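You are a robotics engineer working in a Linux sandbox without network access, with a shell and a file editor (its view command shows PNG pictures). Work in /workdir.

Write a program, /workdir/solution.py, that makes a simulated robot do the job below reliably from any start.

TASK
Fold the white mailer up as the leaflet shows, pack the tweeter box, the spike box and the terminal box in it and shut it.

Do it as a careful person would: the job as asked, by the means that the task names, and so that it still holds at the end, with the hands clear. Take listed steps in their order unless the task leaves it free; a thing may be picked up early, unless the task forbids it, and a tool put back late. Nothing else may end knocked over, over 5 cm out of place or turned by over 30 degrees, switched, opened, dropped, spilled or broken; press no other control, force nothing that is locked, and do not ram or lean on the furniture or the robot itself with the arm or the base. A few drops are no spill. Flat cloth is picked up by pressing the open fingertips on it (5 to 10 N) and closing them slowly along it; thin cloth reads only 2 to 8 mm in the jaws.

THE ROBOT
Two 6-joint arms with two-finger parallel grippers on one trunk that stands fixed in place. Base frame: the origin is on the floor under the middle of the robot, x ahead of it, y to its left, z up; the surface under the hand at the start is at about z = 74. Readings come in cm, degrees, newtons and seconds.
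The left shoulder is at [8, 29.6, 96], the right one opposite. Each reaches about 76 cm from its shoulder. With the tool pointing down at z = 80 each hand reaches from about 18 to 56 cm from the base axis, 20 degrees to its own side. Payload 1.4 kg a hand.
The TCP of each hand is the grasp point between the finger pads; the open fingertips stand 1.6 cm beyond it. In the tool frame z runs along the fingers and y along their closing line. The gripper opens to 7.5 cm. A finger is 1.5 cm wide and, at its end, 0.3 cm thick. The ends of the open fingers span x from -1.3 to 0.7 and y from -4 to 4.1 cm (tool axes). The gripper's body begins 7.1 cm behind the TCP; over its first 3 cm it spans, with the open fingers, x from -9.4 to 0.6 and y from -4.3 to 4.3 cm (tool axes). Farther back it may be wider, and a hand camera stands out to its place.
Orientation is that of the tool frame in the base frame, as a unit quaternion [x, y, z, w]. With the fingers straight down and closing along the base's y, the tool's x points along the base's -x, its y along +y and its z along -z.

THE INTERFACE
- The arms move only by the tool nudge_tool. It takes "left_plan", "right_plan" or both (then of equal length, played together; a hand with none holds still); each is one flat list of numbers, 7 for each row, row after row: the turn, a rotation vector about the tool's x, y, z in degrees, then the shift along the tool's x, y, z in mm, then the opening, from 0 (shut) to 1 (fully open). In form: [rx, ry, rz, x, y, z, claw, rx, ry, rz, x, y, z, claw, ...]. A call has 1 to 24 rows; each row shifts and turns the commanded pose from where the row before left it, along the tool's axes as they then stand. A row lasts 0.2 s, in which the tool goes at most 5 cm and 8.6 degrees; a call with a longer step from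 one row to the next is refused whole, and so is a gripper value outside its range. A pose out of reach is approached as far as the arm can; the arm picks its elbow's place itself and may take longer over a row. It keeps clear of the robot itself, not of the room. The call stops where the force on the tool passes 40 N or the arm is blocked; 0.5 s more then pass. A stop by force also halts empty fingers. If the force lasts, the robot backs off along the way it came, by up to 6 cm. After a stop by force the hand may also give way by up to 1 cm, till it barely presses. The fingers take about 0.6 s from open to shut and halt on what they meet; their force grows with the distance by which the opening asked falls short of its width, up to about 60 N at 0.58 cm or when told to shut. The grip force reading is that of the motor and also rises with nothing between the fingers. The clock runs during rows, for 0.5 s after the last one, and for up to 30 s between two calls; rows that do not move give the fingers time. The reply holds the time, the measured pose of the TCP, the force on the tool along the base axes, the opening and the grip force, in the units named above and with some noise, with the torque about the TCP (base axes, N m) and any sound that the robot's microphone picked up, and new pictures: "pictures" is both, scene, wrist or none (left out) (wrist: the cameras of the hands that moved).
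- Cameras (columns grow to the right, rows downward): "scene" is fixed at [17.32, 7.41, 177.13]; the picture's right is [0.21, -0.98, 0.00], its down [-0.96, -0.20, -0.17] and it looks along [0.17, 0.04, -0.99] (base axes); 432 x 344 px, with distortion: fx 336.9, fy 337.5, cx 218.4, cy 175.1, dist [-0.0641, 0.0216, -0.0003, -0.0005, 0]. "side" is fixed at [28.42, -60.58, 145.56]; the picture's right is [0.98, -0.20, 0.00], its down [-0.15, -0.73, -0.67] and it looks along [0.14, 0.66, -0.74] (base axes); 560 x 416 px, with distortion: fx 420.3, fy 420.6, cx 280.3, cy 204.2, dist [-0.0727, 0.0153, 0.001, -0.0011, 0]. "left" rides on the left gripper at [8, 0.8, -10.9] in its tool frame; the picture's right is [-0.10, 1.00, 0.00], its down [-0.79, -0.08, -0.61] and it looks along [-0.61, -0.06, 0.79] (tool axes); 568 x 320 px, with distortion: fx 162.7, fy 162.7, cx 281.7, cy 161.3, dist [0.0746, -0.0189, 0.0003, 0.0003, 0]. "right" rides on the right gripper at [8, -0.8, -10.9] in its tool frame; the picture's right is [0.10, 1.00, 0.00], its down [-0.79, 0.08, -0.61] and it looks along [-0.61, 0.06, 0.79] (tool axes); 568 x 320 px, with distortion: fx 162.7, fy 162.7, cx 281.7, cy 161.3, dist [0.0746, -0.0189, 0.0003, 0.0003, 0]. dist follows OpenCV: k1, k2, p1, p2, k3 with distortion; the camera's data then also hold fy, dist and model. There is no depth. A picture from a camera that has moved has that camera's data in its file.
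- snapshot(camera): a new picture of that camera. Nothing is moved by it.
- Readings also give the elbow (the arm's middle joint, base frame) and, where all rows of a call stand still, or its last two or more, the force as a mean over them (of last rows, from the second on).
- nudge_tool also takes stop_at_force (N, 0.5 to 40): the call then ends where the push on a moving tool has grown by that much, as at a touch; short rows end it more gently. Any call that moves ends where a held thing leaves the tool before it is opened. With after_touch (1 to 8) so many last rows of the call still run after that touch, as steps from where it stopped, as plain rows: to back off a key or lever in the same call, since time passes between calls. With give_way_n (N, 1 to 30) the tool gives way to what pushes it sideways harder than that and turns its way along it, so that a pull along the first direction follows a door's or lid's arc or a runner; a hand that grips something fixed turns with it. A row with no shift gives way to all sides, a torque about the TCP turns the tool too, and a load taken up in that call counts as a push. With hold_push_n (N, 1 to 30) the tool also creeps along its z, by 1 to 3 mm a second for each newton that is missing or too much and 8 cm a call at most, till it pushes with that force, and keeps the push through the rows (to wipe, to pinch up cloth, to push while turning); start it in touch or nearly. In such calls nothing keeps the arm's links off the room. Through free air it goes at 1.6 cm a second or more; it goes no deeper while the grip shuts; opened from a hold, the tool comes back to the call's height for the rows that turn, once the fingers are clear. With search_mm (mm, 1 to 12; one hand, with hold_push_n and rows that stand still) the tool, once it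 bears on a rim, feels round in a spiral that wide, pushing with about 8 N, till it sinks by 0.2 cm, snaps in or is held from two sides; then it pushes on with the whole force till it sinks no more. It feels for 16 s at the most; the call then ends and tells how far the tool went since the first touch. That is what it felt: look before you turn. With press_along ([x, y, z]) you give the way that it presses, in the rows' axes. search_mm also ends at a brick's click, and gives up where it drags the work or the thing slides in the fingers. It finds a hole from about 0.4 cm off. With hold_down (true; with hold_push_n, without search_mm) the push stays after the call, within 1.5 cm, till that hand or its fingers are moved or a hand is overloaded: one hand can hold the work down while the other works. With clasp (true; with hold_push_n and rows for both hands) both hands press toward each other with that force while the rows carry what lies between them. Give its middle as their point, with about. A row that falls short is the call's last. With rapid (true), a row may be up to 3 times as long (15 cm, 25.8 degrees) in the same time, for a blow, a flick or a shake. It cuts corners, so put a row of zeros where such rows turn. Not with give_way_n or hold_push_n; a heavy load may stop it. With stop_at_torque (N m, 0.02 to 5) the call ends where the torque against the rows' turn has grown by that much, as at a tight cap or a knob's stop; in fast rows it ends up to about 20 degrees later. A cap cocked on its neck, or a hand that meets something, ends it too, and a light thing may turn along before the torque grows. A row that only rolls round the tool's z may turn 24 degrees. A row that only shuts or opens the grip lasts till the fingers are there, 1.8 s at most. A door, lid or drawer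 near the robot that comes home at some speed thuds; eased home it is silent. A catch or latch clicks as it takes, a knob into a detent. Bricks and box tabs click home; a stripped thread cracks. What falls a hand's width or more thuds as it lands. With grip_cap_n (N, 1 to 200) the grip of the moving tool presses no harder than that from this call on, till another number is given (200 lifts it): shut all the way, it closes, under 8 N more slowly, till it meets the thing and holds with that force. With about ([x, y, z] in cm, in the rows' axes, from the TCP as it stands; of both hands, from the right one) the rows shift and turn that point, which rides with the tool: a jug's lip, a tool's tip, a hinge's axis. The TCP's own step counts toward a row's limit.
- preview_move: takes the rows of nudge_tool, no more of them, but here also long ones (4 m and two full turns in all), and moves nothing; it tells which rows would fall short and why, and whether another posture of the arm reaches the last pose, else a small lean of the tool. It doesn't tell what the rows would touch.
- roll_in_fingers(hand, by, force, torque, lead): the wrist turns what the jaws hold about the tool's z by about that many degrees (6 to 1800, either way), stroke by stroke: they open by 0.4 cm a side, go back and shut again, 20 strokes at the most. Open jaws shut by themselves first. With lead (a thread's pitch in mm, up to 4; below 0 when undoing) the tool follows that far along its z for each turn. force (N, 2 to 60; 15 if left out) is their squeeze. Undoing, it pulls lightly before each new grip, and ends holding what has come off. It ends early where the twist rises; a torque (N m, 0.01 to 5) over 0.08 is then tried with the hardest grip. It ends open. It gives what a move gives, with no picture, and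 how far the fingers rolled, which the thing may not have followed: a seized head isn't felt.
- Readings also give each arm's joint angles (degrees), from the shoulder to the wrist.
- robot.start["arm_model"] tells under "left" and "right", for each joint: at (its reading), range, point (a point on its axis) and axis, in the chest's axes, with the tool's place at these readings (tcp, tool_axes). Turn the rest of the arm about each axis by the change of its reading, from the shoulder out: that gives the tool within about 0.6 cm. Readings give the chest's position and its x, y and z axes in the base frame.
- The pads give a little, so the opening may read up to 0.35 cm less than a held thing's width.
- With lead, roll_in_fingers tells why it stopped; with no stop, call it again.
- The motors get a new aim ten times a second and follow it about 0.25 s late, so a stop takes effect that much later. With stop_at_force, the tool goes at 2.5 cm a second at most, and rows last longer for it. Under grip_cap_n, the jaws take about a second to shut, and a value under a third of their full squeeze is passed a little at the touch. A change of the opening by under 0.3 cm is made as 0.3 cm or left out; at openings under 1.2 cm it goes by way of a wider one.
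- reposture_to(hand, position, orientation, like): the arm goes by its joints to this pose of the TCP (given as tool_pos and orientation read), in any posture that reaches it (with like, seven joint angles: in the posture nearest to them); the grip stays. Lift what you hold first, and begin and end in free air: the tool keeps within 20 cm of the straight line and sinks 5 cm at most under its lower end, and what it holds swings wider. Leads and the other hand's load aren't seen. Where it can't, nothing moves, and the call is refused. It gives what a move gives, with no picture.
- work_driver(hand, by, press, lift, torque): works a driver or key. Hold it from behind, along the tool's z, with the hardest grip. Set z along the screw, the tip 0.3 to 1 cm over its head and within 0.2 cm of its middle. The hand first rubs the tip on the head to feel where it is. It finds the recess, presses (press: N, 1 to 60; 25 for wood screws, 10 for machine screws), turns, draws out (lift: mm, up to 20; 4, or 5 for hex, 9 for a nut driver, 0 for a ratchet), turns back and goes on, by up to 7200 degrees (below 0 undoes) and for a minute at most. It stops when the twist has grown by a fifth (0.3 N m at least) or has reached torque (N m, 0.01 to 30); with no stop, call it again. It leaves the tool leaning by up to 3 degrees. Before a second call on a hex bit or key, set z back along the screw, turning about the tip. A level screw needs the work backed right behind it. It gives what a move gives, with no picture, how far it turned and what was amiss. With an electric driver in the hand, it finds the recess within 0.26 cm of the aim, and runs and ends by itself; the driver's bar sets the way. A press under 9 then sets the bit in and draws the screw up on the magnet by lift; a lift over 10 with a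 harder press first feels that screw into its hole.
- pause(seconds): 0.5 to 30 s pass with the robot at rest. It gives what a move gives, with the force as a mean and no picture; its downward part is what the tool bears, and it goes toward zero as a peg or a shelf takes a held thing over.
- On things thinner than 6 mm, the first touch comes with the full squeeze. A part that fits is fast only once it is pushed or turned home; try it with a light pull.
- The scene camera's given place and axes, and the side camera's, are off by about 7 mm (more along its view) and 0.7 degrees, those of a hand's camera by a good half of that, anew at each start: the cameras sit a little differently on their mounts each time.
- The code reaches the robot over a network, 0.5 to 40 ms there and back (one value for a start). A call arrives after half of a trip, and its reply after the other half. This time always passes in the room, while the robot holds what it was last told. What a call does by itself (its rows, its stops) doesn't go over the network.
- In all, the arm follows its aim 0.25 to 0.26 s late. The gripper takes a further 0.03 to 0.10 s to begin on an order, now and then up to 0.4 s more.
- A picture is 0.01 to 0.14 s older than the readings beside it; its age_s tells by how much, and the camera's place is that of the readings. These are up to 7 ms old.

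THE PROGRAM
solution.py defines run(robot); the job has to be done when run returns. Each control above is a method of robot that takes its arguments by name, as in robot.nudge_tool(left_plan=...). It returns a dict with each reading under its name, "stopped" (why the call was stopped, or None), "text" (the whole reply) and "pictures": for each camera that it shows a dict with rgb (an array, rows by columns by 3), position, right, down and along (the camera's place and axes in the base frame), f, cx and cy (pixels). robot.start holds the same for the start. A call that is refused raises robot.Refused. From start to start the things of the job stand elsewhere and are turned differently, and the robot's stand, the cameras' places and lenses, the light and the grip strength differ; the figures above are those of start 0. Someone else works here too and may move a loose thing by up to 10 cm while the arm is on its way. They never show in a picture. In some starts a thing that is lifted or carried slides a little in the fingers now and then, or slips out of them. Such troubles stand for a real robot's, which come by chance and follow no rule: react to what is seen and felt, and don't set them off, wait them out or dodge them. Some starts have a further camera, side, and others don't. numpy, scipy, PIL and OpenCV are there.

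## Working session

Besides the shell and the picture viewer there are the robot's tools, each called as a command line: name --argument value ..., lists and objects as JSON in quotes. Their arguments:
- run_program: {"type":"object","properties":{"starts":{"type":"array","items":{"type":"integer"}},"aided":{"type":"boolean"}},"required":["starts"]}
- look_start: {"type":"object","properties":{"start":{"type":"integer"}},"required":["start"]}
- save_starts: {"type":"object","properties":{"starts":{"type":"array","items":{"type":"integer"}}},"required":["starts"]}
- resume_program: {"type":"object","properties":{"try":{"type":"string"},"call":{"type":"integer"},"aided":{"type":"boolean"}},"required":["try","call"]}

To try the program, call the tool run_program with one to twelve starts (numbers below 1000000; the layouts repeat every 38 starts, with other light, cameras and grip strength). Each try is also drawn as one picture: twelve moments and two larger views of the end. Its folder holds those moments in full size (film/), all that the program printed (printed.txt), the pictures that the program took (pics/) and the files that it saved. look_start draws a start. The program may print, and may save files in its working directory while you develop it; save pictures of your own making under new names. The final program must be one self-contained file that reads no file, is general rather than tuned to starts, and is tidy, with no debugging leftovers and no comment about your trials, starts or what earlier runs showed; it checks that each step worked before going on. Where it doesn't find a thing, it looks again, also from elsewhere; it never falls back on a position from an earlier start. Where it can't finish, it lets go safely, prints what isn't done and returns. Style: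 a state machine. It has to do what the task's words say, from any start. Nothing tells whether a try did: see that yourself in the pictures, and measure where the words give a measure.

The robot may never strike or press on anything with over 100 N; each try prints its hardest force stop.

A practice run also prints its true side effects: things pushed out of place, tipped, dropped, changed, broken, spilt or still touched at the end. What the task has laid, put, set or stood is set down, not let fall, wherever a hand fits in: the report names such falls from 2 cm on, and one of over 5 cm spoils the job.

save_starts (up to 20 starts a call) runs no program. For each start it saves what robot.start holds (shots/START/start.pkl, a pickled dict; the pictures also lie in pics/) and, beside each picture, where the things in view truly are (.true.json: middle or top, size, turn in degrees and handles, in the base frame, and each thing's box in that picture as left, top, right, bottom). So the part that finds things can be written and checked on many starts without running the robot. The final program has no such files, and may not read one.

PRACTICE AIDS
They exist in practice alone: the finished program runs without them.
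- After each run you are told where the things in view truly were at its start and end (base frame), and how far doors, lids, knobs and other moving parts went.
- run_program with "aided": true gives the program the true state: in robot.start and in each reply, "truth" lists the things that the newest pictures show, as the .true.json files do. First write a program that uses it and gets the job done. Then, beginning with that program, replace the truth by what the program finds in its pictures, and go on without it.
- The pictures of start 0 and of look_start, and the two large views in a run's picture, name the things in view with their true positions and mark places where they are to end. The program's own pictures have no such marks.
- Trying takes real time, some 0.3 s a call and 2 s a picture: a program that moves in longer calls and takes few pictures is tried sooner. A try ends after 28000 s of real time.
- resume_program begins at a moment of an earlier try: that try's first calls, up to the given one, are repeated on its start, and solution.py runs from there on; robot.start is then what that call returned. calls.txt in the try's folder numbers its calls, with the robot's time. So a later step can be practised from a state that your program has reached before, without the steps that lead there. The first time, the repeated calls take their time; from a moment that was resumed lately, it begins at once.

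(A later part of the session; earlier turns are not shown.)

View /workdir/runs/145_start91/film.png

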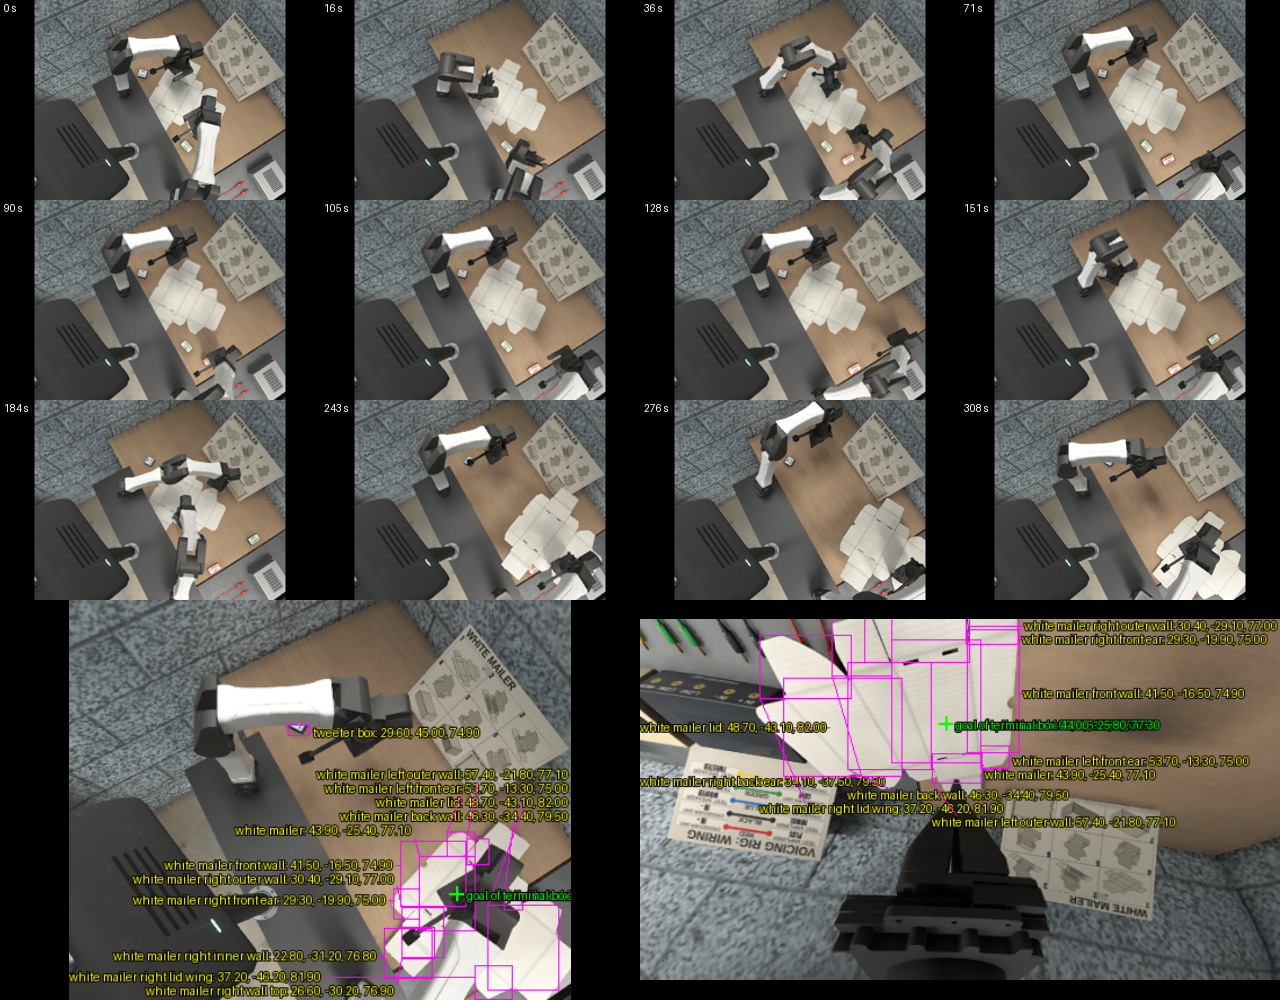

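```bash
cd /workdir; wc -l src/*.py; cat src/plan.py
```

```text
    82 src/calib.py
    72 src/eyes.py
   284 src/fold.py
    69 src/goods.py
   358 src/job.py
   176 src/kin.py
   192 src/lid.py
    62 src/mailer.py
   142 src/outline.py
   209 src/pack.py
    99 src/plan.py
   243 src/rig.py
    54 src/table.py
   214 src/track.py
   110 src/view.py
  2366 total


def rectangle(half, y0, y1):
    return np.array([(-half, y0, 0), (half, y0, 0), (half, y1, 0), (-half, y1, 0)], float)


def between(poses, count=8):
    return [blend(A, B, k / count) for A, B in zip(poses, poses[1:]) for k in range(count)] + poses[-1:]


class Plan:
    """Where the mailer lies for each stage: across the robot for its long walls, then facing it for all the rest."""
    STAGES = ("turning", "walls", "sliding", "sides", "packing")

    def __init__(self, table):
        self.table = table
        self.across = max((level(x, -3, 0) for x in np.arange(np.clip(table.front + 10.5, 36, 42), 42.5)),
                          key=lambda pose: self.room(pose) - 0.1 * abs(pose[0, 3] - 40))
        self.facing = level(np.clip(table.front + 10, 40, 41.5), np.clip(table.right + 35.5, 0, 1.5), -90)

    def room(self, pose):
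        """How far, up to 3 cm, the flat blank keeps from what stands round it."""
        return min(value_at(self.table.room, apply(pose, EDGES)).min(), 3)

    def drags(self, pose):
        """The poses by way of which the flat blank is turned across, clear of what stands round it."""
        straight = between([pose, self.across], max(6, round(gap(pose, self.across)[1] / 7.5)))
        shifts = [max(np.arange(-12, 12.5), key=lambda x: self.room(shifted(T, x=x)) - 0.1 * abs(x)) for T in straight[1:-1]]
        shifts = np.r_[0, np.convolve(shifts, [0.25, 0.5, 0.25], "same"), 0]
        return [shifted(T, x=x) for T, x in zip(straight, shifts)]

    def needs(self, stage, pose):
        """The cells of the table that card and hands pass low over: in this stage, and from this stage on."""
        k = self.STAGES.index(stage)
        across, facing = pose if k in (1, 2) else self.across, pose if k > 2 else self.facing
        cells = [blank_cells(between(self.drags(pose), 2)) if k == 0 else None,
                 blank_cells([across]) | cells_under([apply(across, rectangle(6, -22.5, 38.5))]),
                 cells_under(apply(T, r) for T in between([across, facing], 12) for r in (rectangle(25.3, -6, 6), rectangle(15.4, -8, 8))),
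                 cells_under(apply(facing, r) for r in (rectangle(26.5, -14.5, 14.5), rectangle(37.5, -3.5, 6.7))),
                 cells_under([apply(facing, rectangle(17, -14, 20))])]
        return cells[k], np.any(cells[k:], 0)


HOOKS = [(np.array([s * x, y, 0.0]), unit([-s, slant, 0])) for s in (-1, 1)
         for x, y, slant in ((15.9, -6.6, 1), (15.9, 6.6, -1), (12.2, 13.7, -0.13), (9.4, 24.9, -1))]


def squeezing(bench, poses):
    """For each hand, a way and forces by which two fingertips in opposed corners take the flat blank far along the poses."""
    def apart(pair):
        return pair[0][1, 3] > pair[1][1, 3] and bench.rig.arms_gap(*pair) > 2.2

    def hooked(hand, seat, way_in):
        seats = [apply(T, seat) for T in poses]
        return max((bench.following(hand, [apply(poses[0], seat - run_up * way_in), *seats]) for run_up in (3.2, 1.8)), key=len)

    ways = {(hand, k): hooked(hand, *hook) for hand in HANDS for k, hook in enumerate(HOOKS)}
    best, choice = 2, None
    for i, j in np.ndindex(len(HOOKS), len(HOOKS)):
        line = HOOKS[j][0] - HOOKS[i][0]
        if np.linalg.norm(line) < 18 or (opposed := min(unit(line) @ HOOKS[i][1], -unit(line) @ HOOKS[j][1])) < 0.7:
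            continue
        count = len(list(takewhile(apart, zip(ways["left", i], ways["right", j]))))
        if count + opposed - 1 > best:
            best, choice = count + opposed - 1, (count, {"left": (i, unit(line)), "right": (j, -unit(line))})
    if not choice:
        raise Trouble("the hands cannot reach round the blank")
    count, hooks = choice
    return {hand: (ways[hand, k][:count], [0 * Z] + [T[:3, :3] @ (2.5 * line + HOOKS[k][1]) for T in poses])
            for hand, (k, line) in hooks.items()}


def headings(way):
    """The directions in which the fingers' end arrives at the poses of a way; shorter where it hardly moves."""
    tips = np.array([apply(T, [0, 0, TIP]) for T in way])
    steps = np.diff(tips, axis=0, prepend=tips[:1])
    return steps / np.maximum(np.linalg.norm(steps, axis=1, keepdims=True), 1)


def sliding_aim(rig, hand, T, force, heading):
    aim = shifted(rig.pushing(hand, T, force + 2.5 * heading - 4 * Z), *0.15 * force - 0.3 * Z)
    return blend(T, aim, min(1, 6.5 / gap(T, aim)[0]))


def slide_fingers(rig, ways):
    """Sets shut fingers on the table and slides them along their ways, each pushing sideways with its forces."""
    rig.travel({hand: [shifted(way[0], z=8), shifted(way[0], z=3.5)] for hand, (way, _) in ways.items()}, 0)
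    aims = {hand: [sliding_aim(rig, hand, *place) for place in zip(way, forces, headings(way))] for hand, (way, forces) in ways.items()}
    rig.move({hand: way[:2] for hand, way in aims.items()}, step=0.6)
    longest = max(gap(A, B)[0] for way in aims.values() for A, B in zip(way[1:], way[2:]))
    rig.move({hand: between(way[1:], math.ceil(longest / 1.3)) for hand, way in aims.items()}, step=4.5, hold_push_n=3)
    misses = np.array([(apply(way[-1], [0, 0, TIP]) - rig.tip(hand)) * [1, 1, 0] for hand, (way, _) in ways.items()])
    if len(ways) > 1:
        line = unit(rig.tip("left") - rig.tip("right"))
        misses -= np.outer((misses - misses.mean(0)) @ line, line)
    rig.move({hand: shifted(rig.aim(hand), *np.clip(miss, -3, 3)) for hand, miss in zip(ways, misses)}, step=1)
    loose = {hand: shifted(rig.pose(hand), *-0.3 * forces[len(way) - 1]) for hand, (way, forces) in ways.items()}
    rig.move({hand: [T, shifted(T, z=7)] for hand, T in loose.items()}, step=2)
    rest(rig, *ways)
```

```bash
cd /workdir; cat src/job.py; cat src/goods.py
```

```text
ANYWHERE = (15, 65), (-30, 35), np.arange(0, 360, 4)
TRAY = grid(np.arange(-8.5, 8.6, 0.5), np.arange(-5, 5.1, 0.5), CARD)
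SHUT = 86.5
LOOKOUTS = [ASIDE, gazing(40, 36, 98, 0, 0, 0), gazing(33, 20, 103, 20, 20, 0), gazing(26, 48, 95, -120, 20, 60)]


class GiveUp(Exception):
    """The job cannot be finished."""


def squared_by(side):
    """The folds that a locked side wall holds square."""
    return dict.fromkeys([*(f"{side} {part}" for part in ("outer", "inner", "front ear", "back ear")), *WALLS.values()], 90.0)


class Job:
    """A state machine: after each step the cameras look again, and what they show decides the next state."""
    TRIES = 8

    def __init__(self, robot):
        self.rig = Rig(robot)
        self.eyes = Eyes(self.rig)
        self.plan, self.pose = None, None
        self.folds, self.expected, self.loose = dict.fromkeys(FOLDS, 0.0), {}, set()
        self.boxes, self.packed, self.held, self.sighted = {}, set(), None, None
        self.felt, self.clicked, self.locked = Counter(), set(), set()
        self.tries, self.troubles = Counter(), 0

    def run(self):
        while state := self.next_state():
            name, *arguments = state
            key = (name, *(a for a in arguments if isinstance(a, (str, int))))
            self.tries[key] += 1
            if self.tries[key] > self.TRIES:
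                raise GiveUp(f"{name.replace('_', ' ')} failed again and again")
            self.enter(name, arguments)

    def enter(self, name, arguments):
        try:
            getattr(self, name)(*arguments)
            self.troubles = 0
        except (Trouble, self.rig.robot.Refused) as trouble:
            print(f"{name.replace('_', ' ')}: {trouble}")
            self.troubles += 1
            self.recover()
        if self.plan:
            self.look()

    def next_state(self):
        folds = self.folds
        if not self.plan:
            return ("survey",)
        for name in (n for n in GOODS if n not in self.packed and n not in self.boxes and not self.tries["seek", n]):
            return ("seek", name)
        if min(folds["front"], folds["back"]) < 72 and not self.locked:
            slack = 2.5 + 0.5 * self.tries["turn_blank",]
            if max(folds["front"], folds["back"]) < 10 and not self.lies_at(self.plan.across, slack, 2.5 * slack):
                return self.clearing("turning") or ("turn_blank",)
            return self.clearing("walls") or (("raise_front",) if folds["front"] < 10 else ("raise_back",) if self.tuck_height() < 1.6
                                              else ("stand_back",) if folds["back"] < 72 else ("stand_front",))
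        slack = 1.8 + 0.3 * self.tries["slide",]
        if folds["lid"] < 10 and not self.lies_at(self.plan.facing, slack, 2.2 * slack):
            return self.clearing("sliding") or ("slide",)
        for side in (s for s in HANDS[::-1] if s not in self.locked):
            if self.stands(side):
                return ("press_side", side)
            if min(folds[f"{side} {wall} ear"] for wall in WALLS.values()) < 65:
                return self.clearing("sides") or ("turn_ears", side)
        for side in (s for s in HANDS[::-1] if s not in self.locked):
            return self.clearing("sides") or ("roll_side", side)
        for name in (n for n in GOODS if n not in self.packed):
            return ("seek", name) if name not in self.boxes else self.clearing("packing") or ("pack", name)
        if folds["lid"] > 61:
            return None if folds["lid"] > SHUT else ("press_shut",)
        if folds["lid"] > 47:
            raise GiveUp("the tuck has come down outside the front wall")
        if folds["tuck"] < 45 and max(folds["left wing"], folds["right wing"]) < 45:
            return ("bend_tuck",)
        for side in (s for s in HANDS if folds[f"{s} wing"] < 85 and folds["lid"] < 10):
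            return ("turn_wing", side)
        return ("shut",)

    # What is known of the table

    def lies_at(self, goal, distance, angle):
        return (np.array(gap(self.pose, goal)) < (distance, angle)).all()

    def tuck_height(self):
        return apply(panel_frames(self.folds)["tuck"], [0, 31.3, 0])[2]

    def stands(self, side):
        return self.folds[f"{side} outer"] > 80

    def bench(self):
        return Bench(self.rig, self.plan.table, placed(self.pose, self.folds), self.boxes, min(self.troubles, 3))

    def clearing(self, stage):
        bench, (now, later) = self.bench(), self.plan.needs(stage, self.pose)
        for name in self.boxes:
            move = self.tries["park", name] + self.tries["draw", name] < 6 and bench.clearing(name, now, later, stage == "packing")
            if move:
                return move[0], name, move[1:]
        return None

    def look(self):
        """Finds the mailer and the loose boxes anew, if need be with the hands elsewhere."""
        for lookout in [None, REST, *LOOKOUTS[1:3]]:
            if lookout is not None:
                self.look_from(lookout)
            views = self.eyes.look(*self.eyes.fixed, *HANDS)
            if self.follow_mailer(views, self.loose, False) or self.follow_mailer(views, self.loose, True):
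                break
        else:
            raise GiveUp("the mailer is not to be seen lying on the table")
        if lookout is not None:
            self.look_from(REST)
        for side in self.clicked - self.locked:
            if self.stands(side):
                self.locked.add(side)
                self.loose -= set(squared_by(side))
                self.folds.update(squared_by(side))
        self.clicked = set()
        self.follow_boxes(views)

    def look_from(self, lookout):
        try:
            self.rig.travel({hand: inverse(self.rig.work) @ mirrored(lookout, hand) for hand in HANDS}, 0)
        except Trouble:
            self.recover()

    def follow_mailer(self, views, loose, wide):
        """Takes the mailer's pose and folds from the views; tells whether they show it well enough."""
        views = [view for view in views if view.camera != "side"]
        guess = self.pose if self.loose or self.expected else search_blank(views, *ANYWHERE)
        pose, folds, quality = Tracker(views).track(guess, self.folds, self.expected, loose, wide)
        if quality < 0.13:
            return False
        self.rig.work = self.pose = pose
        self.folds, self.loose, self.expected = folds, self.loose | set(self.expected), {}
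        return True

    def glance(self, hand, held):
        """Given the angles at which a hand holds lid and tuck for each way that its place may be off, finds the true ones."""
        tracker = Tracker(self.eyes.look("scene", hand))
        pose, guess = tracker.likeliest([(self.pose @ frame(p=off * Y), {**self.folds, "lid": lid, "tuck": tuck})
                                         for off, (lid, tuck) in held.items()])
        _, folds, quality = tracker.track(pose, guess, {}, ("lid", "tuck"), False)
        return folds if quality > 0.07 and abs(folds["tuck"] - guess["tuck"]) < 14 else dict(zip(("lid", "tuck"), held[min(held, key=abs)]))

    def follow_boxes(self, views):
        """Seeks each box that is not packed: in the tray, once that is made, and on the table."""
        bench, table = self.bench(), self.plan.table
        for name in (name for name in GOODS if name not in self.packed and name != self.sighted):
            if len(self.locked) == 2 and spot_box(views, bench.frames, name, apply(self.pose, TRAY))[1] > 0.03:
                self.packed.add(name)
                self.boxes.pop(name, None)
            elif (found := find_box(views, bench.frames, name, CELLS, (table.inside > 0) & (table.room > 0))) is not None:
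                self.boxes[name] = bench.laid(name, found)
        self.sighted = None

    def undone(self):
        steps = {"folding the tray": len(self.locked) == 2, **{f"packing the {name}": name in self.packed for name in GOODS},
                 "shutting the lid": self.folds["lid"] > SHUT}
        return [step for step, done in steps.items() if not done]

    def sight_box(self, hand, name):
        """From above a box, looks until it lies still; gives its pose, turned as near as may be to the known one."""
        known, last = self.boxes[name], None
        for _ in range(5):
            around = known[:3, 3] + grid(np.arange(-12, 12.1, 0.75), np.arange(-12, 12.1, 0.75), 0)
            found = find_box(self.eyes.look(hand), placed(self.pose, self.folds), name, around)
            if found is None:
                del self.boxes[name]
                raise Trouble(f"the {name} is not where it was")
            found = min((found @ frame(turn(Z, a)) for a in like_turns(name)), key=lambda pose: gap(pose, known)[1])
            if last is not None and gap(found, last)[0] < 0.35:
                self.boxes[name] = found
                if gap(found, known)[0] < 2 and gap(found, known)[1] < 12:
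                    return found
                self.sighted = name
                break
            last = found
        raise Trouble(f"the {name} has moved")

    def recover(self):
        """Sets down what is held, lets go, and takes both hands up and out of the way."""
        rig = self.rig
        rig.work = np.eye(4)
        try:
            if self.held and holds(rig, *self.held[:2]):
                hand, name, T = self.held
                rig.travel({hand: [shifted(rig.pose(hand), z=3), shifted(T, z=10), shifted(T, z=3)]})
                set_down(rig, hand, name, T, JAWS)
            self.held = None
            for hand in sorted(HANDS, key=lambda hand: -rig.tip(hand)[2]):
                if gap(rig.pose(hand), mirrored(REST, hand))[0] > 3 or rig.arms[hand].opening > 0.5:
                    with suppress(Trouble):
                        let_go(rig, hand)
            rest(rig, *HANDS)
        except (Trouble, rig.robot.Refused) as trouble:
            print(f"letting go: {trouble}")

    # The states

    def survey(self):
        rig, eyes = self.rig, self.eyes
        rig.travel({hand: mirrored(ASIDE, hand) for hand in HANDS}, 0)
        fixed, close = eyes.look(*eyes.fixed), []
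        blank = search_blank(fixed, *ANYWHERE)
        blank = fit_mailer(fixed[:1], blank, {}, {}, (8, 4, 3))[0]
        for T in CALIBRATION_POSES:
            rig.travel({hand: mirrored(T, hand) for hand in HANDS})
            close += eyes.look(*HANDS)
        rest(rig, *HANDS)
        self.pose = eyes.calibrate(close, fixed, blank)
        self.plan = Plan(Table(fixed + close, self.pose))
        self.follow_boxes(fixed + close)

    def seek(self, name):
        for T in LOOKOUTS:
            self.look_from(T)
            self.follow_boxes(self.eyes.look(*self.eyes.fixed, *HANDS))
            if name in self.boxes:
                self.tries["seek", name] = 0
                break
        rest(self.rig, *HANDS)

    def pick_up(self, hand, name, grip):
        self.rig.work = np.eye(4)
        self.rig.travel({hand: way_down(self.rig, hand, self.boxes[name] @ grip)}, JAWS)
        T = self.sight_box(hand, name) @ grip
        self.held = hand, name, T
        return take(self.rig, hand, name, T)

    def park(self, name, move):
        hand, grip, put = move
        put = shifted(put, z=self.pick_up(hand, name, grip))
        self.rig.travel({hand: self.bench().carrying(hand, self.held[2], put)})
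        set_down(self.rig, hand, name, put, JAWS)
        self.held, self.boxes[name] = None, put @ inverse(grip)
        lift_off(self.rig, hand, 6)
        rest(self.rig, hand)

    def draw(self, name, move):
        self.rig.work = np.eye(4)
        hand, way = move
        del self.boxes[name]
        slide_fingers(self.rig, {hand: (way, [0 * Z] * len(way))})

    def turn_blank(self):
        self.rig.work = np.eye(4)
        slide_fingers(self.rig, squeezing(self.bench(), self.plan.drags(self.pose)))

    def raise_front(self):
        self.expected = {"front": 18}
        self.felt["front"] = pry_front(self.rig)

    def raise_back(self):
        self.expected = {"back": 5, "lid": 10}
        self.felt["back"] = pry_back(self.rig)

    def stand_back(self):
        self.expected = {"back": 85, "lid": -17}
        fold_back(self.rig, self.felt["back"], self.folds["back"] > 45)
        self.folds.update({f"{side} back ear": -36.0 for side in SIDES})

    def stand_front(self):
        self.expected = {"front": 88}
        fold_front(self.rig, self.felt["front"])
        self.folds.update({f"{side} front ear": -36.0 for side in SIDES})

    def slide(self):
        self.loose |= {name for name in FOLDS if name.endswith("ear") and name.split()[0] not in self.locked}
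        slide_by_front_wall(self.rig, self.folds["front"], self.plan.facing)
        self.pose = self.plan.facing

    def turn_ears(self, side):
        hold_for_side(self.rig, SIDES[side], 1)
        for e, wall in WALLS.items():
            if self.folds[f"{side} {wall} ear"] < 65:
                self.expected[f"{side} {wall} ear"] = 88
                fold_ear(self.rig, SIDES[side], e)
        rest(self.rig, side)
        leave_the_tray(self.rig, SIDES[side])

    def roll_side(self, side):
        rig, s, inner = self.rig, SIDES[side], f"{side} inner"
        hold_for_side(rig, s)
        if self.folds[inner] < 6:
            self.expected = {inner: 12}
            self.felt[side] = pry_side(rig, s)
            rest(rig, side)
            self.follow_mailer(self.eyes.look("scene", side), (), False)
        if self.folds[inner] >= 6:
            self.expected = squared_by(side)
            with self.listening(side):
                roll_side(rig, s, self.felt[side], self.folds[f"{side} outer"] > 30)
                lock_side(rig, s, self.felt[side])
        leave_the_tray(rig, s)

    def press_side(self, side):
        rig, s = self.rig, SIDES[side]
        hold_for_side(rig, s)
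        with self.listening(side):
            straddle_side(rig, s)
            lock_side(rig, s, self.felt[side])
        if self.tries["press_side", side] > 1:
            self.clicked.add(side)
        leave_the_tray(rig, s)

    @contextmanager
    def listening(self, side):
        clicks = self.rig.clicks
        try:
            yield
        finally:
            if self.rig.clicks > clicks:
                self.clicked.add(side)

    def pack(self, name):
        rig, choice = self.rig, self.bench().packing_grip(name, self.boxes[name])
        if not choice:
            raise Trouble(f"no hand can take the {name}")
        hand, grip = choice
        high, lean = self.pick_up(hand, name, grip), math.degrees(math.acos(-grip[2, 2]))
        rig.travel({hand: self.bench().carrying(hand, self.held[2], self.pose @ shifted(beside_the_tray(SIDES[hand], lean), z=-3))})
        rig.work = self.pose
        put_in_the_tray(rig, hand, name, lean, high)
        self.held = None

    def bend_tuck(self):
        self.expected = {"tuck": 56}
        crease_tuck(self.rig, 1, self.folds["lid"])

    def turn_wing(self, side):
        self.expected = {f"{side} wing": 95, "lid": -13}
        fold_wing(self.rig, SIDES[side], self.folds["lid"])

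    def shut(self):
        self.expected = {"lid": 25, "tuck": 68}
        if shut_lid(self.rig, 1, self.folds["lid"], self.folds["tuck"], 0.35 * min(self.tries["shut",], 2), self.glance):
            self.expected = {"lid": 91, "tuck": 88}

    def press_shut(self):
        self.expected = {"lid": 91, "tuck": 88}
        press_lid(self.rig, 1, self.folds["lid"])


def run(robot):
    job = Job(robot)
    try:
        job.run()
        print("The mailer is folded, packed and shut.")
    except (GiveUp, robot.Refused) as reason:
        job.recover()
        print(f"Stopped, because {reason}. Not done: {', '.join(job.undone())}.")


GOODS = {"spike box": (7.5, 4.0, 1.6), "terminal box": (7.0, 4.5, 1.6), "tweeter box": (5.6, 5.6, 1.8)}


def footprint(name, margin=0.0):
    a, b = np.array(GOODS[name][:2]) / 2 + margin
    return np.array([(-a, -b, 0), (a, -b, 0), (a, b, 0), (-a, b, 0)])


def box_colour(view, rgb, name):
    """How far colours are those of a box: red for the spikes, green for the terminals, blue for the tweeter."""
    red, green = view.tint(rgb + 8)
    amount = {"spike box": np.minimum(red - 0.05, -1.5 * green - 0.1), "terminal box": np.minimum(green - 0.12, -red),
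              "tweeter box": np.minimum(-red - 0.48, -red - 0.3 - green)}[name]
    return np.clip(amount / 0.3, 0, 1) * (rgb.max(-1) > 25)


def box_match(view, ink, name, poses, height, offsets):
    """For poses (x, y, yaw), how well a box's outline parts its colour from what lies round it."""
    corners, tall = footprint(name), GOODS[name][2]
    rim = np.linspace(corners, np.roll(corners, -1, 0), 8)[1:-1].reshape(-1, 3) @ [1, 1j, 0]
    outs = np.tile([-1j, 1, 1j, -1], 6)
    spin = np.exp(1j * np.radians(poses[:, 2:]))
    rim, outs = rim * spin + poses[:, :1] + 1j * poses[:, 1:2], outs * spin
    facing = ((complex(*view.pose[:2, 3]) - rim) * outs.conj()).real > 0
    z = np.where(facing, height, height + tall)

    def ink_at(offset):
        p = rim + offset * outs
        return view.sample(view.project(np.stack([p.real, p.imag, z], -1)), ink)

    return np.mean([(ink_at(-offset) - ink_at(offset)).mean(1) for offset in offsets], 0)


def in_sight(view, frames, points):
    """Which points a view shows from above, past the robot and the mailer."""
    seen = view.sees(points) & view.looks_down_on(points)
    seen[seen] = card_on_sight(frames, view.pose[:3, 3], points[seen]) < 0
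    return seen


def spot_box(views, frames, name, points, allowed=True):
    """Over a grid of places on the level where a box would lie: where its colour is seen most, and how much of it."""
    raised = points + Z * GOODS[name][2] / 2
    seen = np.array([in_sight(view, frames, raised) for view in views])
    colour = np.array([box_colour(view, view.sample(view.project(raised)), name) for view in views])
    votes = cv2.GaussianBlur((colour * seen).sum(0) / np.maximum(seen.sum(0), 1) * allowed, (0, 0), 2.5 / math.dist(*points[:2, 0]))
    return raised.reshape(-1, 3)[votes.argmax()], votes.max()


def find_box(views, frames, name, points, allowed=True):
    """Seeks a box over a grid of places on the level where it would lie; gives its pose, or None."""
    height, (centre, amount) = points[0, 0, 2], spot_box(views, frames, name, points, allowed)
    if amount < 0.015:
        return None
    around = centre + grid([-3, 0, 3], [-3, 0, 3], 0)
    worth = [in_sight(view, frames, around).mean() ** 2 * view.focal[0] / np.linalg.norm(view.pose[:3, 3] - centre) for view in views]
    chosen = [(views[k], worth[k]) for k in np.argsort(worth)[::-1][:4] if worth[k] > 0.3 * max(worth)]
    if not chosen:
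        return None
    inks = [(0.5 * box_colour(view, view.rgb, name) + 0.5 * view.unlike_wood(view.rgb)).astype(np.float32) for view, _ in chosen]
    best, score = np.array([*centre[:2], 0.0]), 0.0
    for shift, swing, counts, offsets in ((4, 85, (17, 18), (0.3, 0.7)), (0.6, 9, (9, 9), (0.15, 0.3)), (0.15, 2, (5, 7), (0.15, 0.3))):
        steps = np.linspace(-shift, shift, counts[0])
        poses = best + np.stack(np.meshgrid(steps, steps, np.linspace(-swing, swing, counts[1])), -1).reshape(-1, 3)
        scores = sum(w * box_match(view, ink, name, poses, height, offsets) for (view, w), ink in zip(chosen, inks))
        best, score = poses[scores.argmax()], scores.max() / sum(w for _, w in chosen)
    return shifted(level(*best), z=height - TABLE) if score > 0.2 else None
```

```bash
cd /workdir; cat src/pack.py; cat src/table.py
```

```text
SLOTS = {"spike box": (-5.7, -18, 0.0), "terminal box": (5.2, 18, 0.0), "tweeter box": (-0.3, 0, 0.7)}
GRIP_HEIGHT = 1.0
PACKING_LEANS = (24, 19, 29, 15, 33)
OPEN_FINGERS = np.array([(x, s * y, z) for s in (-1, 1) for x, y, z in ((0.7, 4.2, TIP), (-0.9, 4.2, TIP), (-2, 4.9, 0.4), (0.7, 4.9, 0.4))])


def like_turns(name):
    return (0, 90, 180, 270) if GOODS[name][0] == GOODS[name][1] else (0, 180)


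def grips(name, leans, skews=(0,)):
    """Tool poses, in a box's own axes, that take it across its width: the likeliest first."""
    return [tip_at([0, 0, GOODS[name][2] - GRIP_HEIGHT], turn(Z, a + skew) @ aimed(leaning(X, lean), -X))
            for skew in skews for lean in leans for a in like_turns(name)]


def rim_of(name, pose):
    corners = footprint(name)
    return apply(pose, np.linspace(corners, np.roll(corners, -1, 0), 5).reshape(-1, 3))


class Bench:
    """What is on the table at one moment, and which moves it leaves free. All poses are in the base frame."""

    def __init__(self, rig, table, frames, boxes, caution=0):
        self.rig, self.table, self.frames, self.boxes, self.caution = rig, table, frames, boxes, caution
        outlines = [apply(F, outline) for F, outline in zip(frames, OUTLINES.values())]
        self.card = cells_under(outline for outline in outlines if outline[:, 2].min() < TABLE + 2)

    def card_gap(self, centres, radii):
        gaps = [np.hypot(np.maximum(0, -depth_inside(outline, p)), p[:, 2] - CARD / 2) - radii
                for outline, p in zip(OUTLINES.values(), (apply(inverse(F), centres) for F in self.frames))]
        return np.min(gaps)

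    def reaches(self, hand, T, margin, clearance=0.6):
        """Whether the arm reaches a pose clear of the robot, the table, what stands on it and the mailer."""
        arm = self.rig.arms[hand]
        read = arm.errors.read(T)
        if arm.margin(read) < margin or arm.body_clearance(read) < clearance:
            return False
        centres, radii = (a[2:arm.kin.HAND + 6] for a in arm.kin.spheres(T))
        beside = np.maximum(centres[:, 1] - self.table.right + 6.5, centres[:, 2] - TABLE - 8)
        room = np.min([value_at(self.table.room, centres) - 1, centres[:, 2] - TABLE, beside], 0) - radii
        return room.min() > 0.4 and self.card_gap(centres, radii) > 0.7

    def can_take(self, hand, name, T):
        """Whether the open hand can come down to a pose without touching another thing."""
        fingers = apply(T, OPEN_FINGERS)
        if any(depth_inside(apply(pose, footprint(other)), fingers).max() > -0.5 for other, pose in self.boxes.items() if other != name):
            return False
        if not self.reaches(hand, T, 2 + self.caution, 0.8 + self.caution):
            return False
        if min(self.card_gap(fingers + Z * z, 0.0) for z in (0.6, 3, 6)) < 0.7:
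            return False
        return self.rig.reachable(hand, [inverse(self.rig.work) @ P for P in (*way_down(self.rig, hand, T), shifted(T, z=-0.5))])

    def hands_for(self, pose):
        return HANDS if pose[1, 3] > 0 else HANDS[::-1]

    def packing_grip(self, name, pose):
        """A hand and a grip that hold the box as it must be held in the mailer, or None."""
        hand = self.hands_for(pose)[0]
        return next(((hand, G) for G in grips(name, PACKING_LEANS) if self.can_take(hand, name, pose @ G)), None)

    def spots(self, name, hand, busy):
        """Places where a box could lie, lengthwise to the arm and outside the busy cells: the best first."""
        out = (CELLS - self.rig.arms[hand].kin.points[0])[..., :2]
        reach, free = np.linalg.norm(out, axis=2), distance_from(busy)
        others = [np.linalg.norm(CELLS - pose[:3, 3], axis=2) - 6 for other, pose in self.boxes.items() if other != name]
        slack = np.min([free - 0.5, self.table.inside + 0.5, self.table.room - 4, reach - 21, 60 - reach, *others], 0)
        worth = np.minimum(slack, 7) - 0.04 * np.linalg.norm(CELLS - self.boxes[name][:3, 3], axis=2) - 0.03 * np.abs(reach - 40)
        cells = np.argwhere(slack > 3.2)
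        poses = (level(*CELLS[i, j, :2], math.degrees(math.atan2(*out[i, j, ::-1]))) for i, j in sorted(cells, key=lambda c: -worth[tuple(c)])[:400:3])
        return [pose for pose in poses if value_at(free, rim_of(name, pose)).min() > 1.4]

    def laid(self, name, pose):
        """A box's pose with the height of what it lies on."""
        return shifted(pose, z=TABLE + CARD * value_at(self.card, rim_of(name, pose)).any() - pose[2, 3])

    def takes(self, hand, name):
        """The grips by which a hand can lift a box at all."""
        every = grips(name, (24, 12, 34, 0, -15, 40, -30), (0, 12, -12, 24, -24))
        return list(islice((G for G in every if self.can_take(hand, name, self.boxes[name] @ G)), 6))

    def parking(self, name, busy):
        """A hand, its grip on a box and its pose to set that down outside the busy cells, or None."""
        for hand in self.hands_for(self.boxes[name]):
            takes = self.takes(hand, name)
            for spot in self.spots(name, hand, busy)[:40] if takes else ():
                puts = ((G, self.laid(name, spot) @ frame(turn(Z, a)) @ G) for G in takes for a in like_turns(name))
                for G, put in puts if self.packing_grip(name, spot) else ():
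                    if self.can_take(hand, name, put):
                        return hand, G, put
        return None

    def carrying(self, hand, start, goal):
        """The lowest way from above one pose to above another that keeps hand and box off the mailer."""
        for height in (3.5, 7, 11, 15):
            way = [shifted(start, z=height), shifted(goal, z=height)]
            if all(self.reaches(hand, T, -5) and self.card_gap(T[None, :3, 3] + 2 * Z, 4.5) > 0 for T in between(way)[1:-1]):
                return way + [shifted(goal, z=3)]
        return [shifted(start, z=7), mirrored(REST, hand), shifted(goal, z=7), shifted(goal, z=3)]

    def following(self, hand, points):
        """Poses in which the shut fingers follow points on the table, from the first for as far as they can."""
        arm, best = self.rig.arms[hand], []

        def pose(point, roll):
            out = arm.outward(point)
            lean = np.interp((point - arm.kin.points[0]) @ out, [13, 19, 26, 42, 46, 50, 58, 66, 70], [-30, -8, -5, -6, -2, 8, 26, 44, 54])
            return standing(point, aimed(leaning(out, lean), turn(Z, roll * SIDES[hand]) @ -out))

        inside = value_at(self.table.inside, np.array(points))
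        least = np.minimum.accumulate(inside)
        onto_the_edge = (least < 1.5) & (inside > np.maximum(least + 1, -1.5))
        points = points[:np.argmax(np.r_[onto_the_edge, True])]
        for roll in (45, 0, 90, -45, -90):
            way = list(takewhile(lambda T: self.reaches(hand, T, 4, 1.4 + 0.7 * self.caution), (pose(point, roll) for point in points)))
            best = max(best, way, key=len)
            if len(best) == len(points):
                break
        return best

    def drawing(self, name, busy):
        """A hand and a way along which its fingertip can draw a box out of the busy cells and into reach, or None."""
        start = self.boxes[name][:3, 3] * [1, 1, 0] + TABLE * Z
        card = distance_from(self.card)
        hand = self.hands_for(self.boxes[name])[0]
        spots = sorted((spot[:3, 3] for spot in self.spots(name, hand, busy)), key=lambda spot: np.linalg.norm(spot - start))
        for behind, spot in ((behind, spot) for behind in (6, 4, 2) for spot in spots[:12]):
            line = np.linspace(start, spot, 8)
            gaps = np.min([value_at(card, line) - 4.5] + [np.linalg.norm(line - pose[:3, 3], axis=1) - 8.5 for other, pose in self.boxes.items() if other != name], 0)
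            if gaps.min() > min(0, gaps[0]) - 0.5:
                way = self.following(hand, line - np.outer(np.linspace(behind, 2, 8), unit(spot - start)))
                if len(way) > 4:
                    return hand, way
        return None

    def clearing(self, name, now, later, must_grip):
        """The move, if any, that takes a box out of the cells that are needed, or makes it fit to be packed."""
        def clear_of(busy):
            return value_at(distance_from(busy), rim_of(name, self.boxes[name])).min() > 0

        fit = self.packing_grip(name, self.boxes[name]) is not None
        if fit and clear_of(later):
            return None
        goals = [later]
        if not clear_of(now) or must_grip and not fit:
            flat = bool(self.frames[:, 2, 2].min() > 0.9)
            goals += [np.abs(CELLS[..., 1]) > 9] * flat + [now]
        if any(self.takes(hand, name) for hand in HANDS):
            return next((("park", *move) for move in (self.parking(name, busy) for busy in goals) if move), None)
        return next((("draw", *move) for move in (self.drawing(name, busy) for busy in (later, now, self.card)) if move), None)


def way_down(rig, hand, T):
    """Poses by way of which a hand comes to hover above a pose; near the arm's foot they lie farther out."""
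    arm = rig.arms[hand]
    out = arm.outward(T[:3, 3])
    near = np.clip(28 - (T[:3, 3] - arm.kin.points[0]) @ out, 0, 8)
    return [shifted(T, *10 * Z + 0.8 * near * out), shifted(T, *5 * Z + 0.25 * near * out)]


def take(rig, hand, name, T):
    """Comes down on a box, grips it and lifts it; gives how far above the planned pose it was gripped."""
    rig.move({hand: [way_down(rig, hand, T)[-1], shifted(T, z=0.6)]}, step=1.5)
    rig.settle(hand, T, 2, 0.15)
    rig.move({hand: [0] * 2}, grip_cap_n=25)
    high = rig.pose(hand)[2, 3] - T[2, 3]
    rig.move({hand: [0 if holds(rig, hand, name) else JAWS, shifted(rig.aim(hand), z=3.5)]}, step=1.5)
    check_held(rig, hand, name)
    return high


def holds(rig, hand, name):
    return rig.arms[hand].claw == 0 and -0.7 < rig.arms[hand].opening - GOODS[name][1] < 1.2


def check_held(rig, hand, name):
    if not holds(rig, hand, name):
        raise Trouble(f"the {name} is not in the fingers")


def set_down(rig, hand, name, T, opening):
    rig.move({hand: shifted(T, z=0.8)}, step=1.5, patience=0)
    check_held(rig, hand, name)
    rig.settle(hand, shifted(T, z=0.15), 2, 0.15)
    rig.move({hand: [opening] * 2}, grip_cap_n=200)


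def beside_the_tray(s, lean=24):
    return tip_at([s * 24, -1, 6], aimed(leaning(Y, lean), -Y))


def put_in_the_tray(rig, hand, name, lean, high):
    """Takes the held box over the side wall and sets it down in its slot, the fingers leaning away from the near wall."""
    s, (x, tilt, drop), (_, width, tall) = SIDES[hand], SLOTS[name], GOODS[name]
    z = CARD + tall - GRIP_HEIGHT + high + drop + abs(cos_sin(tilt)[1]) * width / 2
    T = tip_at([x, 0.4, z], turn(Y, -tilt) @ aimed(leaning(Y, lean), -Y))
    rig.travel({hand: [shifted(beside_the_tray(s, lean), x=-s * 7, z=5), shifted(T, y=-0.5, z=9.5)]})
    check_held(rig, hand, name)
    rig.move({hand: shifted(T, z=3)}, step=2, patience=0)
    rig.settle(hand, shifted(T, z=2.5), 1, 0.15)
    set_down(rig, hand, name, T, width + 0.5)
    here = rig.aim(hand)
    rig.move({hand: [shifted(here, *-2 * here[:3, 2]), shifted(here, -1.5 * np.sign(tilt), -1, 10)]}, step=2)
    rest(rig, hand, by_way_of=[shifted(beside_the_tray(s), y=-2, z=8)])


CELLS = grid(np.arange(0, 96.0), np.arange(-75, 86.0), TABLE)
COLUMN = 8.5


def cells_under(outlines):
    """Marks the cells of the table that any of the outlines covers."""
    mask = np.zeros(CELLS.shape[:2], np.uint8)
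    for outline in outlines:
        cv2.fillPoly(mask, [np.round((outline - CELLS[0, 0])[:, 1::-1] * 16).astype(np.int32)], 1, shift=4)
    return mask > 0


def blank_cells(poses):
    return cells_under(apply(pose, outline) for pose in poses for outline in OUTLINES.values())


def distance_from(mask):
    """For each cell, how far off the nearest marked one is; below 0 inside the marks."""
    outside, inside = (cv2.distanceTransform(m.astype(np.uint8), cv2.DIST_L2, 5) for m in (~mask, mask))
    return np.clip(np.where(mask, 0.5 - inside, outside - 0.5), -99, 99)


def value_at(field, points):
    i, j = (np.clip(np.round(points[..., k] - CELLS[0, 0, k]).astype(int), 0, field.shape[k] - 1) for k in (0, 1))
    return field[i, j]


def run_round(good, start):
    """First and last index of the unbroken run of true values about an index."""
    bad = np.flatnonzero(~np.r_[False, good, False]) - 1
    return bad[bad < start].max() + 1, bad[bad > start].min() - 1


class Table:
    """The wooden top: its edges, and what stands on it or beside it and must be left alone."""

    def __init__(self, views, blank):
        wood, _, seen = np.sum([view.materials(CELLS) for view in views], 0)
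        self.known = (seen > 0) & (distance_from(blank_cells([blank])) > 1.5)
        self.bare = self.known & (wood > 0.45 * seen)
        x, y = CELLS[:, 0, 0], CELLS[0, :, 1]
        middle = (y > -36) & (y < 56)
        rows = self.bare[:, middle].sum(1) >= np.maximum(0.55 * self.known[:, middle].sum(1), 5)
        self.front = x[run_round(rows, np.searchsorted(x, 50))[0]] - 0.5
        middle = (x > self.front + 2) & (x < 62)
        columns = self.bare[middle].sum(0) >= 0.4 * self.known[middle].sum(0)
        self.right, self.left = y[list(run_round(columns, np.searchsorted(y, 0)))] + [-0.5, 0.5]
        self.inside = np.minimum(CELLS[..., 0] - self.front, np.minimum(CELLS[..., 1] - self.right, self.left - CELLS[..., 1]))
        other = cv2.morphologyEx((self.known & ~self.bare & (self.inside > 2)).astype(np.uint8), cv2.MORPH_OPEN, np.ones((3, 3), np.uint8))
        _, labels, sizes, _ = cv2.connectedComponentsWithStats(other)
        self.standing = (other > 0) & (sizes[labels, cv2.CC_STAT_AREA] > 200) | (CELLS[..., 1] > self.left + 1)
        self.room = distance_from(self.standing | (np.hypot(CELLS[..., 0], CELLS[..., 1]) < COLUMN))
```

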